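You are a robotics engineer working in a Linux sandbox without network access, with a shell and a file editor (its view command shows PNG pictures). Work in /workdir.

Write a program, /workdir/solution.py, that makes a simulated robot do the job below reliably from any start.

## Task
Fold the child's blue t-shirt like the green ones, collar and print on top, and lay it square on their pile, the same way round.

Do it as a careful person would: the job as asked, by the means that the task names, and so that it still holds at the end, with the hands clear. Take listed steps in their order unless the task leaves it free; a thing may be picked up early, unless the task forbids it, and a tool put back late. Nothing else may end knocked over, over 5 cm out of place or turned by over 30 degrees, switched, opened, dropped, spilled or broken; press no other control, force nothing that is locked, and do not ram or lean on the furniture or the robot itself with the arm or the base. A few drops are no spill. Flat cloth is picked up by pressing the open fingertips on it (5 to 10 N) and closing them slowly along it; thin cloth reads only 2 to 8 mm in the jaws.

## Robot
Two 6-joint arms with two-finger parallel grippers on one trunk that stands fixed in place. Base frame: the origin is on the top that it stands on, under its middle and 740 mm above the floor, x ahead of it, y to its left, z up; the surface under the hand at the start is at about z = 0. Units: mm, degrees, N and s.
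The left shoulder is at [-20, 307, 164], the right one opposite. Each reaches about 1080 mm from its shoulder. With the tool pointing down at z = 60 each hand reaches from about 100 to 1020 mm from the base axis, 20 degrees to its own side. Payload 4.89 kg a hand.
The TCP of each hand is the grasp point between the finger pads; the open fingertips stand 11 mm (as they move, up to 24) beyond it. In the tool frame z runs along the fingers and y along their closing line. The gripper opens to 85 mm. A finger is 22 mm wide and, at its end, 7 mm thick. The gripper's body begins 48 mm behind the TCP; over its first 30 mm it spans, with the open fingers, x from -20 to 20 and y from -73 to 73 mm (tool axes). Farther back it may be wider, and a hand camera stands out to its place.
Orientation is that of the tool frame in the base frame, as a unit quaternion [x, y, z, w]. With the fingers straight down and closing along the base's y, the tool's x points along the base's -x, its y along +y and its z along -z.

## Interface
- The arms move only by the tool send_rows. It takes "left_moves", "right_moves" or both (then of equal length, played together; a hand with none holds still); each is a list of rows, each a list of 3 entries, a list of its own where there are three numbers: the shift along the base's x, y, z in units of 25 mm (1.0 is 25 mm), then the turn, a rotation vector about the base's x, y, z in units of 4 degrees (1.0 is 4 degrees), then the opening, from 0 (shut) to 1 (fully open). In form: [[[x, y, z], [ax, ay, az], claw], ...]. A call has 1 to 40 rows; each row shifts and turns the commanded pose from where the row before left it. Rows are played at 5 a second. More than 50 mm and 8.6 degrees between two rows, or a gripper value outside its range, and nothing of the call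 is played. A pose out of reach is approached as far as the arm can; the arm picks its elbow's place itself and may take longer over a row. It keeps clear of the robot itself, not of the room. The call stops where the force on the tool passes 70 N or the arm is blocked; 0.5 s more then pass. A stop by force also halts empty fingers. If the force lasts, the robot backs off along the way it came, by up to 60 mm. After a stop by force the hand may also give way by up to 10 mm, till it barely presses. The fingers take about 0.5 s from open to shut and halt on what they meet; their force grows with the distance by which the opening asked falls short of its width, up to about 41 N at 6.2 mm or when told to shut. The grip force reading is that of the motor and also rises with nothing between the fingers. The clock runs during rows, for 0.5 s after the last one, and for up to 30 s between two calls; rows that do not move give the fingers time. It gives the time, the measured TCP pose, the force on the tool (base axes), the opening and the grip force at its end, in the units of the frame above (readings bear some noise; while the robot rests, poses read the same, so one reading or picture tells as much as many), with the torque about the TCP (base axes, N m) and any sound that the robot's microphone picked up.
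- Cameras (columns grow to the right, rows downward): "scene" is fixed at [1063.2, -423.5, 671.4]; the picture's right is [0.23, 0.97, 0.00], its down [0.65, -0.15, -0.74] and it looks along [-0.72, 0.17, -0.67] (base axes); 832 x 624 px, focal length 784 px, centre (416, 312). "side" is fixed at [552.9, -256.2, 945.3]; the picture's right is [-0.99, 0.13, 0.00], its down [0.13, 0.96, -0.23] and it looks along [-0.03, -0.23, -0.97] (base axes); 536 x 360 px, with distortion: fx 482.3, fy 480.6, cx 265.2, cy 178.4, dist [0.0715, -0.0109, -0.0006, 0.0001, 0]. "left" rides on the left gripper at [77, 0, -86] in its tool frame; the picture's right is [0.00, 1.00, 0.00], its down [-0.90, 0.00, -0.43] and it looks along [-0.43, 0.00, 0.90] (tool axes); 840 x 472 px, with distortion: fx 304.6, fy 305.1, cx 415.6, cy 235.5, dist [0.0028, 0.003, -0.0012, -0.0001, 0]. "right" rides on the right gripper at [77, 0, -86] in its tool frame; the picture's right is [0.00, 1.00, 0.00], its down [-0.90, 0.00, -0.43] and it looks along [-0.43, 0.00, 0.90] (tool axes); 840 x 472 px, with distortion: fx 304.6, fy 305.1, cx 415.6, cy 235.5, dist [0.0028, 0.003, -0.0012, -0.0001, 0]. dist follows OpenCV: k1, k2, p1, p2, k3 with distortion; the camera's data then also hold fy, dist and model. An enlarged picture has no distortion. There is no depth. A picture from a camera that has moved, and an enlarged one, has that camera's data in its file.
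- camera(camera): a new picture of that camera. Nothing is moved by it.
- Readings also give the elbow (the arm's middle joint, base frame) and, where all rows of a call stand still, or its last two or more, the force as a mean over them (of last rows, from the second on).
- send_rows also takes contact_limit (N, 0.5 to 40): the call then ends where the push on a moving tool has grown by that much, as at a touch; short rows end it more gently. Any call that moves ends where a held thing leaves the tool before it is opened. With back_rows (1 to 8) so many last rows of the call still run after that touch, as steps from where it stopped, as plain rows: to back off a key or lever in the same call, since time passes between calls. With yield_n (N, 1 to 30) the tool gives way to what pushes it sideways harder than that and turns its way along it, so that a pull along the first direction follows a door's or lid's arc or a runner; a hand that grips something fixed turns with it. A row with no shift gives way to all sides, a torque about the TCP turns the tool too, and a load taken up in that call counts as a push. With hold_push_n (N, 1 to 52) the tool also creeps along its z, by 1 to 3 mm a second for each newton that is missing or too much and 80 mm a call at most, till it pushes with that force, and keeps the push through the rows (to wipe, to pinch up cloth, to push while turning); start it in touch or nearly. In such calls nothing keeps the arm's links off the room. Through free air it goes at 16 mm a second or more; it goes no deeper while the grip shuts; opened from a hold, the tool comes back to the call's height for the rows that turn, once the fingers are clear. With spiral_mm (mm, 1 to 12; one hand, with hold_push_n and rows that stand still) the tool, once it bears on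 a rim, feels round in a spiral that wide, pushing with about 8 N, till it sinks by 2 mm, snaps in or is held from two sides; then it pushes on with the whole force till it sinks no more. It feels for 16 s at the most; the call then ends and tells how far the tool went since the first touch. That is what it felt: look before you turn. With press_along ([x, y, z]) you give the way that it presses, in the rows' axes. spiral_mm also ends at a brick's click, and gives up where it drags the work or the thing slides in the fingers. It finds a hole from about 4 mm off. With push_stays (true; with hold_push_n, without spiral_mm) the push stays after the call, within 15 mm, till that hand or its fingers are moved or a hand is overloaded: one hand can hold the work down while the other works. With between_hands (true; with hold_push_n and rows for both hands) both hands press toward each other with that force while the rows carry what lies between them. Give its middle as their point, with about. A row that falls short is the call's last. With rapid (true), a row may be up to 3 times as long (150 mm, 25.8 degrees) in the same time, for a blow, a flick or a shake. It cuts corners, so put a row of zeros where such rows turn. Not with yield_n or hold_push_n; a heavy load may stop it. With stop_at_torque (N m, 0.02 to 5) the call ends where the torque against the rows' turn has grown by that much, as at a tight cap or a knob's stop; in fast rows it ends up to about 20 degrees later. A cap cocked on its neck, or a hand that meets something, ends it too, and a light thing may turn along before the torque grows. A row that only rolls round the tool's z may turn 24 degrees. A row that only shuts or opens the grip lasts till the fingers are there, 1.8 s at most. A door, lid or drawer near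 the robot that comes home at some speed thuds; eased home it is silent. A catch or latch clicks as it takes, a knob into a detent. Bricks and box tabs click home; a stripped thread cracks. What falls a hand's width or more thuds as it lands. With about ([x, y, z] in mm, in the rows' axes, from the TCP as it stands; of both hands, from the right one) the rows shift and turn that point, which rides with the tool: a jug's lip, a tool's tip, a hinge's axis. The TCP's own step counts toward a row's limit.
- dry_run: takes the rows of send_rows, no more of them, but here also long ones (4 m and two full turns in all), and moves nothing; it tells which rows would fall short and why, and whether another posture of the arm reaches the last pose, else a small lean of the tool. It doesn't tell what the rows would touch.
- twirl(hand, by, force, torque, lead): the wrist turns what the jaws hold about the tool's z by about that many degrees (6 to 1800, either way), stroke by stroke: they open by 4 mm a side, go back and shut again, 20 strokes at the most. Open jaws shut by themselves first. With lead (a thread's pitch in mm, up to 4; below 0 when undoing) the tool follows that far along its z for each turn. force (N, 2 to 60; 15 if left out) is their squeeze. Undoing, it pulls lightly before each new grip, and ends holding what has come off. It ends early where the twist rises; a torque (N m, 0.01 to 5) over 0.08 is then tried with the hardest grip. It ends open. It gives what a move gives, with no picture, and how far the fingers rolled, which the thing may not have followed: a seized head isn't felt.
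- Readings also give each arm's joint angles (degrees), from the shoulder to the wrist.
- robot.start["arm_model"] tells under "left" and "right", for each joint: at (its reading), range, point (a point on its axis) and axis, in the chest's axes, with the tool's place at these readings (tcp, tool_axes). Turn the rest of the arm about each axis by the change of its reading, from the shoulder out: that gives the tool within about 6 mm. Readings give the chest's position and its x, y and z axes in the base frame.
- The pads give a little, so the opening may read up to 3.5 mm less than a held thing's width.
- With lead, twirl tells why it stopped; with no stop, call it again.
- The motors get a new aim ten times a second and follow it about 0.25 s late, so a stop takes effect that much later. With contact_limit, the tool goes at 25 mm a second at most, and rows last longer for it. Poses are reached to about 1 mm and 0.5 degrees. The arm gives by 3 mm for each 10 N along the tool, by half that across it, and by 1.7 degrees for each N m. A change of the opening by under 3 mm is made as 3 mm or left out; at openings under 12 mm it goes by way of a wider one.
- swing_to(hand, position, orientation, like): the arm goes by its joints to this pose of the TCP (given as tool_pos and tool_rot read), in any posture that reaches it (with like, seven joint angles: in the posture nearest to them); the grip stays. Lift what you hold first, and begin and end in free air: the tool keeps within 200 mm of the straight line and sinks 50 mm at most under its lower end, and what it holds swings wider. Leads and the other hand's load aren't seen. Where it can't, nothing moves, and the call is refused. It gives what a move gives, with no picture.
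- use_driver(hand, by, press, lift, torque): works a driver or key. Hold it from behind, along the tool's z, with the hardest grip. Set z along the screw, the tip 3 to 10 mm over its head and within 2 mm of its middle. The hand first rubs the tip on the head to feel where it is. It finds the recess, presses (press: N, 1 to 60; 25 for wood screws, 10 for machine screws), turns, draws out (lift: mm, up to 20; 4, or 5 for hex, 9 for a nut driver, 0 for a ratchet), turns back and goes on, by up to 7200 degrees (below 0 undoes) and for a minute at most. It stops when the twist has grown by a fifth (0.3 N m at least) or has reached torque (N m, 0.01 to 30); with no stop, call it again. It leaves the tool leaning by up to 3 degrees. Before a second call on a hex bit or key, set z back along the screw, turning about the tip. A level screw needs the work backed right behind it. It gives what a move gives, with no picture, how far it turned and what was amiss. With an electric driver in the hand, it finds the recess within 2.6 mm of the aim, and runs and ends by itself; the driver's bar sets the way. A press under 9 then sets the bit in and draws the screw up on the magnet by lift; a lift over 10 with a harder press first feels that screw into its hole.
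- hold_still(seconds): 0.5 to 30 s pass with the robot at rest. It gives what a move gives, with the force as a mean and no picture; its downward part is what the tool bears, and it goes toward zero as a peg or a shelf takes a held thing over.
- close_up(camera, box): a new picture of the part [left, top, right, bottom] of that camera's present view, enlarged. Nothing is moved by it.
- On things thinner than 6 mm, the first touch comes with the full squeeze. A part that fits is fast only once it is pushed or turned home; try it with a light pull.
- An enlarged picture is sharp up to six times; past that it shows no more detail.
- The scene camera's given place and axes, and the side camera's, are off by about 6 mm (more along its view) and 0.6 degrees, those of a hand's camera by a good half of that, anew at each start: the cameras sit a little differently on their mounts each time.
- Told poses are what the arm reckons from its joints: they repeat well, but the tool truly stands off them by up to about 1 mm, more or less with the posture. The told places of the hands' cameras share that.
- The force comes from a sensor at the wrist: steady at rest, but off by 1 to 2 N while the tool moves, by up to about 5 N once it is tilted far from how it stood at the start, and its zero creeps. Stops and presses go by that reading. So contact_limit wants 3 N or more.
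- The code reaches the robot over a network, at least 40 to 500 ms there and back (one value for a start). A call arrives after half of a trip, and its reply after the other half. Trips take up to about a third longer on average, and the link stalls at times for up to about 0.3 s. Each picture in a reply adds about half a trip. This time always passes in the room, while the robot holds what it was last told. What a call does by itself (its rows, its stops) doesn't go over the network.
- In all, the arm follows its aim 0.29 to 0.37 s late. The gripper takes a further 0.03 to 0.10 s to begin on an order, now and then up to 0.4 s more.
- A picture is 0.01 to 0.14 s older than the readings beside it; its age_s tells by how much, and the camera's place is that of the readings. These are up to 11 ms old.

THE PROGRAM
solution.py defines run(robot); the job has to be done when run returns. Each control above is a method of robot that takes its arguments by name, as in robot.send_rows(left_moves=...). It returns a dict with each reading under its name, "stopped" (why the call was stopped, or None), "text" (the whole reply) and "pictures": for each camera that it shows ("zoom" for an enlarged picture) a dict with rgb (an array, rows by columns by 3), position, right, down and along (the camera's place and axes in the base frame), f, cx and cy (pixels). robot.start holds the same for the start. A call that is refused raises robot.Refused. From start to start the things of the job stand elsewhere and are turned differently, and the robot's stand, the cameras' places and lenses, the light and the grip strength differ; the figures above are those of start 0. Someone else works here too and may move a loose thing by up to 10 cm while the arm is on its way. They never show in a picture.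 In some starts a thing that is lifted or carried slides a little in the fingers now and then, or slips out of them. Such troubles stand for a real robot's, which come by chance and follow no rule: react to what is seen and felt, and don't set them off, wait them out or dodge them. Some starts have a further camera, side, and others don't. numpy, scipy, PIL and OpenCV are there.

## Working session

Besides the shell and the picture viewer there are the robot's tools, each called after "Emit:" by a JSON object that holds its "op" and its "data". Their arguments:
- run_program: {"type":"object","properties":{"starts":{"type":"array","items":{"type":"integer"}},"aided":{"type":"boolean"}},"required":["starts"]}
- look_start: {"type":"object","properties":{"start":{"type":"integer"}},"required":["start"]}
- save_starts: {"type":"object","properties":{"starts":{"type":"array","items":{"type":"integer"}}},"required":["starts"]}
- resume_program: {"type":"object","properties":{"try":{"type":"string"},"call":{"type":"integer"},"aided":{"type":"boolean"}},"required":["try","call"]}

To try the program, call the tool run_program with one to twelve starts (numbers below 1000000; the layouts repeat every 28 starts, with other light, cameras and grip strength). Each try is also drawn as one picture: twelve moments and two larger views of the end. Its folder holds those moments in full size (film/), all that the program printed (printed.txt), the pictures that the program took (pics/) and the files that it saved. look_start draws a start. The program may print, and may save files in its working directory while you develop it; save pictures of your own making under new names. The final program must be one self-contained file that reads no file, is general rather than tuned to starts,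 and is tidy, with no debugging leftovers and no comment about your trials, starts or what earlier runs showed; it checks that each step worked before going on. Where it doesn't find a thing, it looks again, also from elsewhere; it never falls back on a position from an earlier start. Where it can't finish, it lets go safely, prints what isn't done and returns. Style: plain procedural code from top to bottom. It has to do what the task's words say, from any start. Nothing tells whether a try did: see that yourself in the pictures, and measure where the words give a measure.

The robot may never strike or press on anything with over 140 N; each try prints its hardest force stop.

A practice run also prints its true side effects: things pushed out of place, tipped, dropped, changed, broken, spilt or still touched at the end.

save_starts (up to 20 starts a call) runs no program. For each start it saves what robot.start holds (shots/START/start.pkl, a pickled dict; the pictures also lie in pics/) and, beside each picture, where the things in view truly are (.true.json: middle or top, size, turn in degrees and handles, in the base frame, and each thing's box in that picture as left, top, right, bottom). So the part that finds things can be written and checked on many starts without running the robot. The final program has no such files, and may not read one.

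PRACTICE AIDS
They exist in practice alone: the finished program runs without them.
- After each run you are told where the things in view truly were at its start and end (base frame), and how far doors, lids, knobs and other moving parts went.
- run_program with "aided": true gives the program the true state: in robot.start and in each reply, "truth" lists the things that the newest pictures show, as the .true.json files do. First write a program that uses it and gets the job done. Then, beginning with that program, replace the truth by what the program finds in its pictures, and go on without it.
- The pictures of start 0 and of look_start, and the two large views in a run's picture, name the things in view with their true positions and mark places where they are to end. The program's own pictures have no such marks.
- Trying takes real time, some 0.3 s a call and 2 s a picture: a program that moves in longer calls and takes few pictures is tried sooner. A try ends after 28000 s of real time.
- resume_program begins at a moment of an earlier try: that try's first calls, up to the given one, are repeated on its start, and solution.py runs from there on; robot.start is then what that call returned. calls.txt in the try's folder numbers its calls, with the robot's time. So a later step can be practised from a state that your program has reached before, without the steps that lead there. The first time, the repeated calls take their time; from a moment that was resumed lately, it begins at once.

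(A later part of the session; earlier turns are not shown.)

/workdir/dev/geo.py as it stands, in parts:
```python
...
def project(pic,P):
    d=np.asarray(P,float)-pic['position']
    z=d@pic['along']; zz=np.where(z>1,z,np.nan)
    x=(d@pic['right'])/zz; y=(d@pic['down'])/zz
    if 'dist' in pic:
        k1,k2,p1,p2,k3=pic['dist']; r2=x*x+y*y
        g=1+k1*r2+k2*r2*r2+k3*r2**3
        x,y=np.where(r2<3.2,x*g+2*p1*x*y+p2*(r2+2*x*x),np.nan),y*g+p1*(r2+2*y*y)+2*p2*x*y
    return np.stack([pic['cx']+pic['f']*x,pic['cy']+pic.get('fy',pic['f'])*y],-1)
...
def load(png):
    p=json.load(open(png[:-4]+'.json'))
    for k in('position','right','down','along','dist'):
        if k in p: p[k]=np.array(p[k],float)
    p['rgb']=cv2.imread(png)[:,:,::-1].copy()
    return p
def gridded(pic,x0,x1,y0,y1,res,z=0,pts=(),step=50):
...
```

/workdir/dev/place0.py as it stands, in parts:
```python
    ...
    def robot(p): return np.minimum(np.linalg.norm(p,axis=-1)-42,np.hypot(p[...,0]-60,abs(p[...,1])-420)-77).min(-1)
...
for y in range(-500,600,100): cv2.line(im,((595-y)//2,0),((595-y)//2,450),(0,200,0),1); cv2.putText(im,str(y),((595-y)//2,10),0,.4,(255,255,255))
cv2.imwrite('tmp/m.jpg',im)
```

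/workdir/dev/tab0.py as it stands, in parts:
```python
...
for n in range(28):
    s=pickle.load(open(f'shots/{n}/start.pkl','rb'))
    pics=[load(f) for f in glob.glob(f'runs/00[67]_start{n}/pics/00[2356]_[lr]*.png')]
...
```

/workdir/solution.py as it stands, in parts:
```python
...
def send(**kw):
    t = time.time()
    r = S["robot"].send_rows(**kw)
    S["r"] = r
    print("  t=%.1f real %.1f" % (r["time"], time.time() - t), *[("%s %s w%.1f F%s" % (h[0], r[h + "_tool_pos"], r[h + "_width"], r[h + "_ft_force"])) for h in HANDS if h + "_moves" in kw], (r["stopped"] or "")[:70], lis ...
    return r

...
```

```bash
cd /workdir; cat > dev/lib1.py <<'E'
import time, pickle
import numpy as np, cv2
from scipy.spatial.transform import Rotation as Rot

HANDS = ("left", "right")
S = {}
def print(*a):
    with open("log.txt","a") as f: f.write(" ".join(str(x) for x in a)+"\n")
def unit(v): return np.asarray(v,float)/np.linalg.norm(v)
def ang(v): return float(np.degrees(np.arctan2(v[1],v[0])))
def wrap(a,m=360): return (a+m/2)%m-m/2
def P(p,z): return np.array([p[0],p[1],z],float)
def down(yaw=0.0, tilt=0.0):
    return Rot.from_euler("z", yaw, degrees=True) * Rot.from_euler("y", -tilt, degrees=True) * Rot.from_quat([0, 1, 0, 0])
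def lean(R,d,deg):
    """fingers lean toward the horizontal direction d"""
    return Rot.from_rotvec(np.array([d[1],-d[0],0.])*np.radians(deg))*R
def ext(w): return 24-(57-np.sqrt(57**2-max(w/2-6,0)**2))
def sync(h):
    r=S["r"]; F=np.array(r[h+"_ft_force"]); 
    S["p"][h]=np.array(r[h+"_tool_pos"])-(F*[0.2,0.2,0.3] if np.linalg.norm(F)>3 else 0); S["R"][h]=Rot.from_quat(r[h+"_tool_rot"])
def init(robot):
    S.update(robot=robot,r=robot.start,p={},R={},g={})
    for h in HANDS: sync(h); w=robot.start[h+"_width"]; S["g"][h]=85 if w>80 else 0 if w<15 else w
def send(**kw):
    t = time.time(); r = S["robot"].send_rows(**kw); S["r"] = r
    print("  t=%.1f real %.0f" % (r["time"], time.time() - t), *[("%s %s w%.1f F%s" % (h[0], r[h + "_tool_pos"], r[h + "_width"], r[h + "_ft_force"])) for h in HANDS if h + "_moves" in kw], (r["stopped"] or "")[:90])
    return r
def tip(h): return S["p"][h]+S["R"][h].apply([0,0,24.])
def path(ways, step=48.0, turn=8.4, **kw):
    """ways: hand -> list of (closed-fingertip point, rot, opening mm, min rows)."""
    cur = {h: (tip(h), S["R"][h], S["g"][h]) for h in ways}
    seq = {h: [(S["p"][h],S["R"][h],S["g"][h])] for h in ways}
    for i in range(len(next(iter(ways.values())))):
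        seg = {}; n = 1
        for h in ways:
            w = list(ways[h][i]) + [None]*3
            p = cur[h][0] if w[0] is None else np.array(w[0], float)
            R = cur[h][1] if w[1] is None else w[1]
            g = cur[h][2] if w[2] is None else w[2]
            rv = (R * cur[h][1].inv()).as_rotvec(); a=np.linalg.norm(rv)
            seg[h] = (cur[h],p,rv,g)
            n = max(n, w[3] or 1, int(np.ceil((np.linalg.norm(p - cur[h][0])+24*a) / step - 1e-6)), int(np.ceil(np.degrees(a) / turn - 1e-6)))
            cur[h] = (p, R, g)
        for h in ways:
            (p0,R0,g0),p,rv,g = seg[h]
            for k in range(1,n+1):
                R=Rot.from_rotvec(rv*k/n)*R0
                seq[h].append((p0+(p-p0)*k/n-R.apply([0,0,24.]),R,g0+(g-g0)*k/n))
    rows={h:[[((b[0]-a[0])/25).tolist(),(np.degrees((b[1]*a[1].inv()).as_rotvec())/4).tolist(),float(np.clip(b[2]/85,0,1))] for a,b in zip(s,s[1:])] for h,s in seq.items()}
    for a in range(0, len(next(iter(rows.values()))), 40):
        r = send(**{h + "_moves": rows[h][a:a + 40] for h in ways}, **kw)
        if r["stopped"]: break
    for h in ways:
        S["p"][h],S["R"][h],S["g"][h]=seq[h][-1]
        err=np.linalg.norm(S["p"][h]-r[h+"_tool_pos"])
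        if err>8: print("   OFF",h,round(err))
        if r["stopped"] or "hold_push_n" in kw or err>12: sync(h)
    return r
def go(h,*w,**kw): return path({h:[w]},**kw)
def go2(l, r, **kw): return path({"left": [l], "right": [r]}, **kw)
def snap(cam, tag=""):
    r = S["robot"].camera(camera=cam); p = r["pictures"][cam]
    if tag: pickle.dump(p,open("v_%02d_%s.pkl"%(S.setdefault("k",0),tag),"wb")); S["k"]+=1
    for th in r.get("truth", []):
        if "blue" in th["name"]:
            S["truth"] = th
            print("   T",tag, np.array(th["own_corners"] + [th["neck"]], int).tolist(), th["lies_open"], th["top_z"])
    return p
def pinch(spots,w,thick=3,hover=60):
    """spots: hand -> (xy, R)"""
    e=24-ext(w)
    lift={h:R.apply([0,0,e]) for h,(p,R) in spots.items()}
    side={h:abs(R.apply([11.,0,0])[2]) for h,(p,R) in spots.items()}
    path({h:[(P(p,hover),R,w),(P(p,thick+1+side[h])+lift[h],None,None,3)] for h,(p,R) in spots.items()})
    path({h:[(None,None,None,2)] for h in spots},hold_push_n=7)
    t0={h:tip(h) for h in spots}
    ws=[w*(1-(k+1)/4) for k in range(4)]+[0,0]
    path({h:[(t0[h]-spots[h][1].apply([0,0,ext(x)-ext(w)])+[0,0,0.1*(k%2)],None,x) for k,x in enumerate(ws)] for h in spots})
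E
cat > dev/e6.py <<'E'
SIG=__SIG__
def variant(robot):
    p=robot.start["pictures"]["scene"]["position"]
    return int(np.argmin([np.linalg.norm(p-np.array(s)) for s in SIG]))
Y0=-60
def both(f): return {"left":f(1),"right":f(-1)}
def look(tag,x=400):
    go2(([400,330,260],down(-30),85),([x+50,Y0,380],down(0,-25),85)); snap("right",tag)
def release(hands,w=30,up=70,back=None):
    path({h:[(None,None,w,2),(None,None,w,1),(tip(h)+[0,0,up]+(0 if back is None else back[h]),)] for h in hands})
def frame():
    t=S["truth"]; a,b=[np.array(q[:2]) for q in t["own_corners"][:2]]
    if a[1]<b[1]: a,b=b,a
    return a,b,np.array(t["neck"][:2])
def stretch():
    go2((tip("left")+[0,40,0],),(tip("right")-[0,40,0],),contact_limit=3,step=10)
    return tip("left")[1]-3,tip("right")[1]+3
def lay(pts,yl,yr,step=35):
    path({"left":[([x,yl,z],) for x,z in pts],"right":[([x,yr,z],) for x,z in pts]},step=step)
def flap(spots,s,U,yc,mode,tilt,thick=3,w=26,zend=10):
    """spots: hand->xy; s: +1 flap on +y; fold line at yc+s*U"""
    out=np.array([0,s*1.]); R={}
    for h in spots:
        R[h]=down(0) if mode=="perp" else down(-90*s if len(spots)>1 else (-90 if h=="left" else 90)*-1)
        if mode=="along" and len(spots)>1: R[h]=down(-90 if h=="left" else 90)
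    t0=tilt if mode=="along" else 0
    pinch({h:(p,lean(R[h],-out,t0)) for h,p in spots.items()},w,thick)
    ways={}
    for h,p in spots.items():
        d=abs(p[1]-yc)-U; di=d-(w/2 if mode=="perp" else 8); yl=yc+s*U
        ways[h]=[([p[0],yl+s*di*0.7,di*0.65],lean(R[h],-out,t0*0.5)),([p[0],yl,di*0.95],R[h]),([p[0],yl-s*di*0.65,di*0.65+3],lean(R[h],out,tilt*0.6)),([p[0],yl-s*(di+(0 if mode=="perp" else 8)),zend],lean(R[h],out,tilt))]
    path(ways,step=20)
    path({h:[(None,None,w,2),(None,None,w,1),(tip(h)+[0,-s*25,25],),(tip(h)+[0,-s*25,90],R[h])] for h in spots})
def hangpics(tag):
    S["r"]=S["robot"].hold_still(seconds=0.6)
    snap("left",tag+"L"); snap("right",tag+"R"); snap("scene",tag+"S")
def run(robot):
    init(robot); var=variant(robot); print("variant",var)
    th=[t for t in robot.start["truth"] if "blue" in t["name"]][0]
    B,A=np.array(th["own_corners"][2][:2]),np.array(th["own_corners"][3][:2])
    pa,pb=A+[7,19],B+[2,1]
    go2((P(pa+[-20,80],180),down(15)),(P(pb,180),down(-20)))
    pinch({"left":(pa,down(15)),"right":(pb,down(-20))},48,thick=8)
    path({"left":[(P(pa,130),),([560,Y0+190,340],down(60))],"right":[(P(pb,130),),([560,Y0-190,340],down(-60))]})
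    yl,yr=stretch()
    lay([(560,276),(500,191),(340,36),(260,12)],yl,yr); release(HANDS,45)
    look("s1",380)
    a,b,neck=frame(); u=unit(a-b); n=np.array([u[1],-u[0]]); n*=np.sign(n@(neck-a)); yc=(a[1]+b[1])/2
    if var==3:
        flap({"left":a-u*14+n*22},1,92,yc,"along",25)
        go("left",[420,250,150])
        flap({"right":b+u*14+n*22},-1,92,yc,"along",25)
        look("hemfold",380)
        m=(a+b)/2; pl,pr=m+u*68+n*20,m-u*68+n*20; w=60
        go2((P(pl,130),down(0)),(P(pr,130),down(0)))
        pinch({"left":(pl,down(-90+180)),"right":(pr,down(-90))},30,thick=6)
    else:
        pl,pr=a-u*20+n*18,b+u*20+n*18; w=128
        go2((P(pl,130),down(0)),(P(pr,130),down(0)))
        pinch({"left":(pl,down(0)),"right":(pr,down(0))},26)
    x0=200
    path({"left":[(P(pl,100),),([380,Y0+w,440],),([x0,Y0+w,440],)],"right":[(P(pr,100),),([380,Y0-w,440],),([x0,Y0-w,440],)]})
    yl,yr=stretch()
    if var==3: hangpics("hemhang")
    if var<4: lay([(x0,400),(x0+60,311),(x0+320,46),(x0+385,8)],yl,yr)
    else: lay([(x0,400),(x0+60,311),(x0+190,185),(x0+130,170),(x0+60,105),(x0+25,40),(x0+18,12)],yl,yr)
    release(HANDS,30)
    look("s2",400 if var<4 else 320)
    a,b,neck=frame(); m=(a+b)/2; yc=(m[1]+neck[1])/2; xh=m[0]; xn=neck[0]-10
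    if var in(0,1):
        for s,mode,tilt in (((1,"perp",0),(-1,"along",0)) if var==0 else ((1,"along",25),(-1,"perp",30))):
            far,near=("left","right") if s==1 else ("right","left")
            hc=a if s==1 else b
            sp={far:hc+[-22,-s*14],near:np.array([xn+105,yc+s*165])}
            path({h:[(P(p,150),down(0))] for h,p in sp.items()})
            flap(sp,s,92,yc,mode,tilt)
            look("flap%d"%s)
    if var in(2,3):
        flap({"left":np.array([xn+105,yc+165])},1,92,yc,"along" if var==2 else "perp",25)
        go("left",[420,250,150])
        flap({"right":np.array([xn+105,yc-165])},-1,92,yc,"along" if var==2 else "perp",25)
        look("sleeves")
    if var in(4,5):
        for s in(1,-1):
            far,near=("left","right") if s==1 else ("right","left")
            if var==4: sp={far:np.array([xn+195,yc+s*143]),near:np.array([xn+50,yc+s*143])}
            else: sp={far:np.array([xn+110,yc+s*145])}
            path({h:[(P(sp[h],150) if h in sp else [420,-s*330,200],down(0))] for h in HANDS})
            flap(sp,s,90,yc,"along",25,thick=7,w=30 if var==4 else 50,zend=16)
        look("flaps",320)
    pl,pr=np.array([xn+42,yc+68]),np.array([xn+42,yc-68])
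    go2((P(pl,130),down(0)),(P(pr,130),down(0)))
    pinch({"left":(pl,down(0)),"right":(pr,down(0))},36,thick=10)
    if var in(0,3):
        x=pl[0]; L=xh-x-42
        lay([(x+20,60),(x+L*0.3,L*0.42),(x+L*0.5,L*0.48),(x+L*0.75,L*0.38),(x+L*0.95,50),(x+L+8,14)],pl[1]+3,pr[1]-3); release(HANDS,36)
        look("half",480)
        a,b,neck=frame(); pl,pr=neck+[-30,68],neck+[-30,-68]
        go2((P(pl,130),down(0)),(P(pr,130),down(0)))
        pinch({"left":(pl,down(0)),"right":(pr,down(0))},36,thick=14)
    Z=430 if var in(1,2) else 240
    lay([(pl[0]+(-20 if var in(0,3) else 20),80),(440,Z)],pl[1]+3,pr[1]-3)
    path({"left":[([440,-130,Z],)],"right":[([440,-272,Z],)]},step=35)
    hangpics("hang")
    x=440
    yl,yr=Y0+71,Y0-71
    path({"left":[([x,yl,Z],)],"right":[([x,yr,Z],)]},step=35)
    if var in(1,2): lay([(x,380),(x-60,300),(x-190,185),(x-130,170),(x-60,105),(x-25,40),(x-15,16)],yl,yr)
    else: lay([(x,190),(x+30,140),(x+140,45),(x+180,14)],yl,yr)
    release(HANDS,36)
    look("end",400)
E
cat > dev/mk.py <<'E'
import sys,pickle
sig=[pickle.load(open(f'shots/{n}/start.pkl','rb'))['pictures']['scene']['position'].tolist() for n in sys.argv[2:]]
print(sig)
open('solution.py','w').write(open('dev/lib1.py').read()+open(sys.argv[1]).read().replace('__SIG__',str(sig)))
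compile(open('solution.py').read(),'s','exec')
E
```

```text
(no output)
```

```bash
cd /workdir; cat > dev/mock1.py <<'E'
import sys,pickle,json,os,numpy as np,importlib.util
from scipy.spatial.transform import Rotation as Rot
class R:
    class Refused(Exception): pass
    def __init__(s,n):
        s.start=pickle.load(open(f'/workdir/shots/{n}/start.pkl','rb')); s.start['truth']=json.load(open(f'/workdir/shots/{n}/pics/000_scene.true.json'))['things']; s.r=dict(s.start)
    def send_rows(s,**kw):
        r=dict(s.r)
        for h in('left','right'):
            rows=kw.get(h+'_moves')
            if not rows: continue
            assert 1<=len(rows)<=40; json.dumps(rows)
            if 'contact_limit' in kw: rows=rows[:1]
            for d,a,g in rows:
                assert np.linalg.norm(d)<=2*(3 if kw.get('rapid') else 1) and np.linalg.norm(a)*4<=8.6*(3 if kw.get('rapid') else 1) and 0<=g<=1,(d,a,g)
                r[h+'_tool_pos']=(np.array(r[h+'_tool_pos'])+np.array(d)*25).round(1).tolist()
                r[h+'_tool_rot']=(Rot.from_rotvec(np.radians(np.array(a)*4))*Rot.from_quat(r[h+'_tool_rot'])).as_quat().tolist()
            n=len(rows)
        r['stopped']='touch' if 'contact_limit' in kw else None
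        r['time']+=0.6+0.2*n; s.r=r; return r
    def hold_still(s,seconds): return s.r
    def camera(s,camera):
        return dict(pictures=s.start['pictures'],truth=[dict(name='blue',own_corners=[[600,90,0],[600,-210,0],[300,-240,0],[300,120,0]],neck=[200,-60,0],lies_open=1,top_z=1)])
sp=importlib.util.spec_from_file_location('sol','/workdir/solution.py'); m=importlib.util.module_from_spec(sp); sp.loader.exec_module(m)
os.makedirs('/workdir/tmp/mock',exist_ok=True); os.chdir('/workdir/tmp/mock')
for n in sys.argv[1:]:
    r=R(n); m.run(r); print(n,r.r['time'])
E
python3 dev/mk.py dev/e6.py 1 29 57 85 113 141 && python3 dev/mock1.py 1 29 57 85 113 141
```

```text
[[751.9, 155.2, 745.3], [846.2, -581.4, 770.8], [885.8, -762.7, 569.1], [896.4, 24.1, 574.9], [1162.9, -63.9, 659.4], [840.2, 144.2, 705.4]]
1 103.79999999999995
29 91.8
57 88.99999999999999
85 128.59999999999994
113 86.99999999999999
141 87.39999999999996
```

Emit:
{"op": "run_program", "data": {"starts": [1,29,57,85,113,141], "aided": true}}

```text
start 1: the program ran to its end; ended at 151 s after 59 calls; force stops 0; side effects: none; picture: runs/009_start1/film.png
truly, at the start (base frame, mm): blue t-shirt middle [541.0, -264.0, 21.0], its own corners (two of the hem, then the upper outer ends) [[501.0, -276.0, 3.0], [501.0, -301.0, 2.0], [597.0, -342.0, 1.0], [406.0, -237.0, 2.0]], the middle of its top edge [517.0, -220.0, 1.0], 29% lying open; folded green t-shirt middle [302.0, -490.0, 31.0], turned 20.0 degrees; folded green t-shirt middle [293.0, -487.0, 10.0], turned 17.0 degrees
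truly, at the end (base frame, mm): blue t-shirt middle [531.0, -149.0, 25.0], its own corners (two of the hem, then the upper outer ends) [[553.0, -116.0, 2.0], [448.0, -282.0, 2.0], [466.0, -75.0, 38.0], [502.0, -200.0, 13.0]], the middle of its top edge [585.0, -102.0, 2.0], 25% lying open

start 29: the program ran to its end; ended at 147 s after 51 calls; force stops 0; side effects: none; picture: runs/009_start29/film.png
truly, at the start (base frame, mm): blue t-shirt middle [541.0, -264.0, 21.0], its own corners (two of the hem, then the upper outer ends) [[501.0, -276.0, 3.0], [501.0, -301.0, 2.0], [597.0, -342.0, 1.0], [406.0, -237.0, 2.0]], the middle of its top edge [517.0, -220.0, 1.0], 29% lying open; folded green t-shirt middle [302.0, -490.0, 31.0], turned 20.0 degrees; folded green t-shirt middle [293.0, -487.0, 10.0], turned 17.0 degrees
truly, at the end (base frame, mm): blue t-shirt middle [416.0, -56.0, 16.0], its own corners (two of the hem, then the upper outer ends) [[502.0, -4.0, 12.0], [512.0, -138.0, 18.0], [453.0, -112.0, 9.0], [462.0, 9.0, 17.0]], the middle of its top edge [392.0, -73.0, 33.0], 25% lying open

start 57: the program ran to its end; ended at 141 s after 48 calls; force stops 0; side effects: none; picture: runs/009_start57/film.png
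truly, at the start (base frame, mm): blue t-shirt middle [541.0, -264.0, 21.0], its own corners (two of the hem, then the upper outer ends) [[501.0, -276.0, 3.0], [501.0, -301.0, 2.0], [597.0, -342.0, 1.0], [406.0, -237.0, 2.0]], the middle of its top edge [517.0, -220.0, 1.0], 29% lying open; folded green t-shirt middle [302.0, -490.0, 31.0], turned 20.0 degrees; folded green t-shirt middle [293.0, -487.0, 10.0], turned 17.0 degrees
truly, at the end (base frame, mm): blue t-shirt middle [420.0, -62.0, 17.0], its own corners (two of the hem, then the upper outer ends) [[531.0, 30.0, 11.0], [503.0, -157.0, 3.0], [443.0, -139.0, 15.0], [454.0, -26.0, 11.0]], the middle of its top edge [383.0, -68.0, 28.0], 24% lying open

start 85: the program ran to its end; ended at 215 s after 73 calls; force stops 1, the hardest at 82 N; side effects: none; picture: runs/009_start85/film.png
truly, at the start (base frame, mm): blue t-shirt middle [541.0, -264.0, 21.0], its own corners (two of the hem, then the upper outer ends) [[501.0, -276.0, 3.0], [501.0, -301.0, 2.0], [597.0, -342.0, 1.0], [406.0, -237.0, 2.0]], the middle of its top edge [517.0, -220.0, 1.0], 29% lying open; folded green t-shirt middle [302.0, -490.0, 31.0], turned 20.0 degrees; folded green t-shirt middle [293.0, -487.0, 10.0], turned 17.0 degrees
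truly, at the end (base frame, mm): blue t-shirt middle [558.0, -115.0, 20.0], its own corners (two of the hem, then the upper outer ends) [[417.0, -142.0, 2.0], [538.0, -204.0, 4.0], [608.0, -154.0, 35.0], [500.0, -178.0, 1.0]], the middle of its top edge [558.0, -94.0, 17.0], 24% lying open

start 113: the program ran to its end; ended at 119 s after 49 calls; force stops 2, the hardest at 79 N; side effects: none; picture: runs/009_start113/film.png
truly, at the start (base frame, mm): blue t-shirt middle [541.0, -264.0, 21.0], its own corners (two of the hem, then the upper outer ends) [[501.0, -276.0, 3.0], [501.0, -301.0, 2.0], [597.0, -342.0, 1.0], [406.0, -237.0, 2.0]], the middle of its top edge [517.0, -220.0, 1.0], 29% lying open; folded green t-shirt middle [302.0, -490.0, 31.0], turned 20.0 degrees; folded green t-shirt middle [293.0, -487.0, 10.0], turned 17.0 degrees
truly, at the end (base frame, mm): blue t-shirt middle [420.0, -45.0, 13.0], its own corners (two of the hem, then the upper outer ends) [[572.0, 44.0, 2.0], [436.0, -79.0, 34.0], [359.0, -193.0, 5.0], [392.0, 87.0, 1.0]], the middle of its top edge [253.0, -47.0, 2.0], 53% lying open

start 141: the program ran to its end; ended at 118 s after 49 calls; force stops 0; side effects: none; picture: runs/009_start141/film.png
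truly, at the start (base frame, mm): blue t-shirt middle [541.0, -264.0, 21.0], its own corners (two of the hem, then the upper outer ends) [[501.0, -276.0, 3.0], [501.0, -301.0, 2.0], [597.0, -342.0, 1.0], [406.0, -237.0, 2.0]], the middle of its top edge [517.0, -220.0, 1.0], 29% lying open; folded green t-shirt middle [302.0, -490.0, 31.0], turned 20.0 degrees; folded green t-shirt middle [293.0, -487.0, 10.0], turned 17.0 degrees
truly, at the end (base frame, mm): blue t-shirt middle [491.0, -72.0, 13.0], its own corners (two of the hem, then the upper outer ends) [[683.0, 10.0, 6.0], [549.0, -127.0, 1.0], [374.0, -203.0, 4.0], [548.0, -29.0, 1.0]], the middle of its top edge [352.0, -5.0, 2.0], 54% lying open
```

```bash
cd /workdir; cat > dev/views.py <<'E'
import sys,glob,pickle,os; sys.path.insert(0,'dev')
from geo import *
# views.py run starts... : one row per start of ortho views
run=sys.argv[1]; rows=[]
for s in sys.argv[2:]:
    ims=[]
    for f in sorted(glob.glob(f'runs/{run}_start{s}/v_*.pkl')):
        tag=os.path.basename(f)[5:-4]
        if tag[-1] in 'LRS': continue
        im=gridded(pickle.load(open(f,'rb')),160,680,-300,180,1.7,5,step=100)
        cv2.putText(im,f'{s} {tag}',(100,298),0,0.55,(0,0,0),2); ims.append(im)
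    rows.append(ims)
n=max(map(len,rows))
cv2.imwrite('tmp/m.jpg',np.vstack([np.hstack(r+[0*r[0]]*(n-len(r))) for r in rows]),[1,90])
E
python3 dev/views.py 009 1 29 57 85 113 141; grep -v "^   T" runs/009_start1/log.txt | cut -c1-150 | awk '{print}' | head -64; grep -B1 -A1 "passed\|OFF\|70 N" runs/009_start{85,113}/log.txt | cut -c1-220 | head -40
```

```text
variant 0
  t=1.9 real 2 l [392.4, -138.8, 203.6] w85.1 F[0.0, -0.3, -0.4] r [597.7, -340.4, 203.2] w85.1 F[0.1, -0.4, -0.4] 
  t=4.1 real 6 l [413.1, -218.3, 29.6] w48.3 F[-0.2, -0.3, -0.5] r [598.2, -341.0, 30.2] w48.0 F[0.1, -0.5, 0.9] 
  t=5.3 real 7 l [412.8, -218.1, 23.8] w48.3 F[0.2, -0.4, -0.3] r [598.9, -340.9, 27.3] w48.0 F[0.3, -0.1, 2.1] 
  t=12.6 real 73 l [413.0, -218.1, 26.7] w3.8 F[-0.2, 0.0, -0.5] r [598.2, -340.5, 30.3] w4.8 F[0.4, 0.3, 2.5] 
  t=16.1 real 37 l [560.0, 129.9, 364.2] w3.8 F[-0.2, -3.2, -1.1] r [558.8, -248.6, 363.4] w4.5 F[0.9, 3.1, -1.6] 
  t=17.6 real 15 l [560.5, 138.2, 363.8] w3.8 F[0.0, -4.2, -0.4] r [559.0, -256.7, 363.5] w4.5 F[0.1, 2.8, -1.5] stopped in row 2 (right hand): the fo
   OFF left 32
   OFF right 33
  t=21.3 real 41 l [260.3, 135.9, 36.7] w3.8 F[0.1, -3.5, -0.1] r [260.7, -254.2, 36.0] w4.5 F[0.8, 2.9, -0.2] 
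  t=23.5 real 18 l [259.5, 136.4, 106.2] w45.1 F[-0.3, -0.6, -0.8] r [260.0, -255.2, 105.4] w45.4 F[0.5, -0.8, -0.5] 
  t=26.4 real 6 l [399.6, 330.5, 284.6] w85.1 F[-0.5, -0.1, -0.9] r [440.0, -60.7, 400.0] w85.1 F[-1.1, -0.5, -1.5] 
  t=29.2 real 3 l [493.9, 48.4, 154.3] w85.1 F[-0.5, 0.1, -1.2] r [492.8, -185.2, 153.2] w85.1 F[-0.5, -0.1, -0.2] 
  t=31.0 real 4 l [494.3, 47.9, 28.4] w25.9 F[0.1, -0.1, -0.1] r [493.0, -185.1, 27.4] w26.2 F[0.0, -0.6, 1.6] 
  t=32.1 real 8 l [494.6, 47.7, 26.2] w25.9 F[-1.1, 0.2, 5.9] r [493.3, -184.8, 26.6] w26.2 F[-1.3, -0.5, 6.8] 
  t=34.8 real 23 l [495.1, 47.3, 26.5] w1.3 F[0.2, -1.9, 6.0] r [493.2, -184.6, 27.2] w1.9 F[0.3, 2.1, 4.7] 
  t=38.6 real 29 l [198.3, 68.9, 463.2] w1.3 F[0.2, -5.1, -0.7] r [198.9, -188.0, 464.5] w1.9 F[0.4, 4.0, -0.7] 
  t=39.9 real 10 l [197.9, 72.1, 464.6] w1.3 F[-0.1, -6.3, -1.0] r [198.2, -191.1, 465.1] w1.9 F[-0.6, 5.6, -0.9] stopped in row 2 (left hand): the fo
   OFF left 36
   OFF right 37
  t=44.6 real 36 l [585.9, 68.6, 31.9] w1.3 F[-0.2, -4.6, 0.5] r [586.0, -187.6, 31.6] w1.9 F[-0.5, 4.0, -0.2] 
  t=47.2 real 22 l [585.6, 70.5, 100.0] w30.4 F[-0.1, -0.4, -0.1] r [585.9, -189.3, 100.5] w30.1 F[0.3, 0.1, -0.7] 
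  t=49.5 real 3 l [400.4, 329.9, 281.8] w85.1 F[0.1, -0.1, -1.0] r [460.4, -59.7, 399.3] w85.1 F[-0.9, -0.1, -1.1] 
  t=52.2 real 4 l [538.3, 80.4, 171.6] w85.1 F[-0.2, -0.1, -0.6] r [294.8, 123.7, 172.4] w85.1 F[-0.4, -0.8, -0.5] 
  t=53.9 real 8 l [538.8, 80.5, 27.2] w25.9 F[-0.7, -0.1, 5.3] r [295.4, 124.5, 28.4] w26.2 F[-0.4, -0.8, 6.4] 
  t=55.1 real 11 l [538.9, 80.5, 27.0] w25.9 F[-1.6, 0.1, 7.9] r [295.5, 124.7, 28.3] w26.2 F[-0.7, -1.2, 7.8] 
  t=57.5 real 25 l [538.7, 80.6, 27.2] w3.2 F[-0.4, -0.8, 7.3] r [295.5, 124.5, 28.8] w1.9 F[-0.3, -0.2, 7.1] 
  t=60.4 real 25 l [537.0, 35.5, 34.2] w3.2 F[-0.1, -0.1, 0.2] r [293.8, -9.0, 35.0] w1.9 F[-0.6, 0.6, 2.9] 
  t=62.7 real 22 l [536.5, 10.7, 124.3] w25.9 F[-0.1, -0.4, -0.7] r [293.1, -34.9, 123.4] w25.9 F[0.7, 0.6, -0.8] 
  t=65.3 real 8 l [399.2, 329.7, 284.1] w85.1 F[0.0, -0.6, -0.7] r [459.1, -60.7, 401.4] w85.1 F[-0.7, -0.9, -1.4] 
  t=68.8 real 5 l [292.9, -204.8, 173.6] w85.1 F[-0.3, -0.6, -0.1] r [577.4, -146.3, 173.3] w85.1 F[-0.1, 0.5, 0.2] 
  t=72.4 real 11 l [294.1, -205.8, 28.8] w26.2 F[-0.4, 0.5, 5.0] r [577.4, -146.1, 27.0] w25.9 F[0.0, 0.1, 0.0] 
  t=73.5 real 12 l [293.7, -205.7, 28.6] w26.2 F[-0.2, 0.1, 6.1] r [577.9, -145.6, 25.5] w26.2 F[-1.2, -0.8, 8.5] 
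  t=80.9 real 84 l [294.6, -206.4, 29.2] w6.1 F[0.9, 0.2, 6.3] r [578.1, -145.2, 25.8] w2.6 F[-0.3, -1.3, 8.3] 
  t=84.0 real 74 l [294.0, -59.6, 34.0] w3.5 F[1.5, -1.5, 4.3] r [577.3, -121.0, 33.2] w2.6 F[-0.9, -0.5, -0.5] 
  t=87.3 real 37 l [293.6, -32.9, 123.1] w25.6 F[0.1, -0.6, -0.6] r [576.7, -96.3, 123.1] w26.2 F[0.3, -0.1, -0.7] 
  t=90.4 real 9 l [399.1, 331.2, 282.0] w85.1 F[0.0, -0.4, -0.4] r [459.0, -60.6, 400.0] w84.8 F[0.2, -0.7, -1.1] 
  t=93.1 real 3 l [227.2, 32.3, 149.8] w83.2 F[-5.8, 15.6, -4.4] r [230.7, -113.1, 152.8] w83.5 F[5.9, -15.7, 5.0] 
  t=94.8 real 7 l [230.6, 28.1, 32.4] w36.5 F[-0.2, 0.0, 0.0] r [230.3, -109.4, 32.6] w35.8 F[-0.9, 0.5, -0.2] 
  t=96.0 real 11 l [230.7, 28.1, 28.6] w36.5 F[0.2, -0.3, 0.4] r [230.1, -109.8, 28.0] w35.8 F[-0.4, -0.3, 1.3] 
  t=107.9 real 97 l [230.7, 28.1, 29.6] w3.2 F[0.2, -0.5, 0.4] r [230.0, -109.2, 29.4] w0.0 F[0.1, -0.3, -0.3] 
  t=111.7 real 32 l [547.1, 30.3, 40.5] w3.2 F[-2.0, -0.5, 9.0] r [546.3, -111.8, 37.8] w0.0 F[-0.6, -0.3, -0.8] 
  t=115.0 real 32 l [545.7, 30.8, 107.4] w35.8 F[0.2, -0.2, -0.7] r [545.5, -112.0, 108.1] w35.8 F[-0.2, 0.0, 0.0] 
  t=117.5 real 9 l [399.8, 330.1, 283.6] w85.1 F[0.1, -0.4, -0.2] r [539.6, -59.4, 401.7] w85.1 F[-1.5, -0.9, -0.8] 
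  t=119.9 real 2 l [472.4, 123.0, 150.4] w82.9 F[-8.5, 18.7, -4.2] r [478.4, -22.2, 155.5] w83.5 F[8.5, -19.0, 3.8] 
  t=121.6 real 6 l [475.0, 119.1, 37.3] w36.5 F[0.1, -0.4, 0.1] r [474.8, -16.6, 38.3] w35.8 F[0.5, -0.2, 1.5] 
  t=122.8 real 9 l [474.9, 119.0, 32.9] w36.5 F[-0.3, -0.2, -0.3] r [474.7, -16.2, 35.9] w35.8 F[-0.3, 0.1, 2.4] 
  t=130.1 real 76 l [475.2, 119.0, 33.9] w0.0 F[-0.1, -0.4, -0.3] r [474.5, -16.2, 37.2] w2.6 F[-0.5, 0.2, 1.4] 
  t=132.5 real 23 l [439.8, 121.9, 264.1] w0.0 F[0.1, 0.1, -0.3] r [440.0, -20.9, 263.6] w2.6 F[0.6, -0.3, -1.2] 
  t=135.6 real 22 l [440.9, -129.1, 263.5] w0.0 F[0.1, -0.2, -0.7] r [440.7, -271.5, 262.8] w2.6 F[0.1, 0.0, -0.9] 
  t=140.3 real 17 l [440.3, 11.0, 263.5] w0.0 F[0.3, -0.5, -0.5] r [440.3, -131.7, 263.6] w2.6 F[0.5, -0.3, -1.5] 
  t=144.1 real 28 l [620.6, 11.0, 37.8] w0.0 F[0.0, -0.4, -0.3] r [620.4, -132.0, 36.5] w2.6 F[-0.8, 0.4, 1.6] 
  t=146.7 real 18 l [620.7, 11.0, 108.1] w35.8 F[0.0, -0.6, -0.4] r [620.0, -131.4, 106.4] w36.5 F[0.0, -0.2, -1.0] 
  t=150.2 real 8 l [400.5, 329.5, 283.3] w85.1 F[0.4, -0.8, -0.5] r [461.2, -60.8, 400.9] w85.1 F[-0.8, -1.0, -1.5] 
runs/009_start85/log.txt-  t=14.6 real 17 l [559.7, 138.6, 363.4] w4.8 F[-0.2, -4.0, 0.0] r [560.2, -257.8, 362.4] w4.4 F[-0.1, 4.6, -0.6] stopped in row 2 (left hand): the force on the tool changed by as much as was ask
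runs/009_start85/log.txt:   OFF left 31
runs/009_start85/log.txt:   OFF right 32
runs/009_start85/log.txt-  t=18.6 real 41 l [260.0, 135.6, 37.3] w4.8 F[-0.3, -3.0, 0.4] r [259.8, -255.7, 36.9] w4.8 F[0.8, 4.6, 0.4] 
--
runs/009_start85/log.txt-  t=47.9 real 22 l [488.4, -33.5, 100.9] w26.0 F[-0.3, -0.4, -0.3] 
runs/009_start85/log.txt:   OFF left 23
runs/009_start85/log.txt-  t=49.1 real 6 l [487.4, -31.7, 100.7] w26.0 F[0.0, 0.0, -0.3] 
runs/009_start85/log.txt:   OFF left 295
runs/009_start85/log.txt-  t=50.9 real 2 r [438.8, -60.1, 402.2] w80.5 F[-0.5, 1.0, 0.5] 
runs/009_start85/log.txt:   OFF right 400
runs/009_start85/log.txt-  t=52.6 real 3 r [439.6, -59.5, 405.8] w27.1 F[-0.1, 3.4, 10.1] 
--
runs/009_start85/log.txt-  t=55.5 real 4 r [439.5, -59.4, 406.1] w0.0 F[-0.4, 0.9, 0.5] 
runs/009_start85/log.txt:   OFF right 382
runs/009_start85/log.txt-  t=60.0 real 6 r [428.9, -33.8, 498.2] w26.0 F[0.0, 0.7, -0.7] 
--
runs/009_start85/log.txt-  t=71.0 real 9 l [494.2, 13.8, 33.4] w30.4 F[6.9, 47.1, 2.5] r [488.3, -145.1, 31.4] w29.7 F[-6.3, -46.2, -2.1] 
runs/009_start85/log.txt:   OFF left 14
runs/009_start85/log.txt:   OFF right 10
runs/009_start85/log.txt-  t=72.4 real 9 l [493.9, 13.0, 30.5] w30.4 F[7.0, 47.6, 1.0] r [488.6, -145.0, 27.6] w29.9 F[-8.1, -46.8, 4.6] 
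runs/009_start85/log.txt:   OFF left 9
runs/009_start85/log.txt:   OFF right 10
runs/009_start85/log.txt-  t=93.8 real 193 l [493.3, 12.4, 30.3] w2.1 F[5.5, 47.2, 0.4] r [488.6, -145.0, 28.1] w7.6 F[-6.0, -46.7, 3.8] 
runs/009_start85/log.txt:   OFF left 9
runs/009_start85/log.txt:   OFF right 10
runs/009_start85/log.txt:  t=98.0 real 54 l [199.4, 18.1, 465.9] w2.1 F[-7.3, 7.1, 4.7] r [200.3, -134.7, 462.1] w3.9 F[-4.4, -1.2, 6.5] stopped in row 15 (left hand): the force on the tool passed its limit at 82 N (the 
runs/009_start85/log.txt:   OFF left 15
runs/009_start85/log.txt:   OFF right 11
runs/009_start85/log.txt-  t=99.2 real 15 l [205.4, 16.9, 461.9] w2.1 F[-0.7, -0.4, 0.8] r [205.7, -130.0, 455.7] w3.9 F[-0.4, 0.7, -0.3] stopped in row 1 (right hand): the force on the tool changed by as much as was ask
runs/009_start85/log.txt:   OFF left 40
runs/009_start85/log.txt:   OFF right 45
runs/009_start85/log.txt-   T hemhangL [[227, 18, 437], [233, -158, 388], [248, -218, 125], [237, 62, 112], [223, -83, 47]] 0.16 446.0
--
runs/009_start113/log.txt-  t=17.5 real 13 l [559.5, 138.0, 363.3] w4.4 F[-1.0, -4.2, -0.6] r [559.5, -255.7, 363.7] w4.8 F[0.3, 2.9, -1.2] stopped in row 2 (right hand): the force on the tool changed by as much as was a
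runs/009_start113/log.txt:   OFF left 32
runs/009_start113/log.txt:   OFF right 34
runs/009_start113/log.txt-  t=21.2 real 38 l [260.5, 134.6, 37.7] w4.4 F[0.0, -4.4, 0.0] r [259.5, -254.1, 35.7] w4.8 F[0.6, 3.2, 1.1] 
--
runs/009_start113/log.txt-  t=40.8 real 12 l [198.8, 79.9, 462.6] w1.5 F[0.0, -3.7, -0.7] r [199.7, -199.3, 463.2] w2.2 F[-0.1, 2.5, -0.4] stopped in row 3 (left hand): the force on the tool changed by as much as was ask
```

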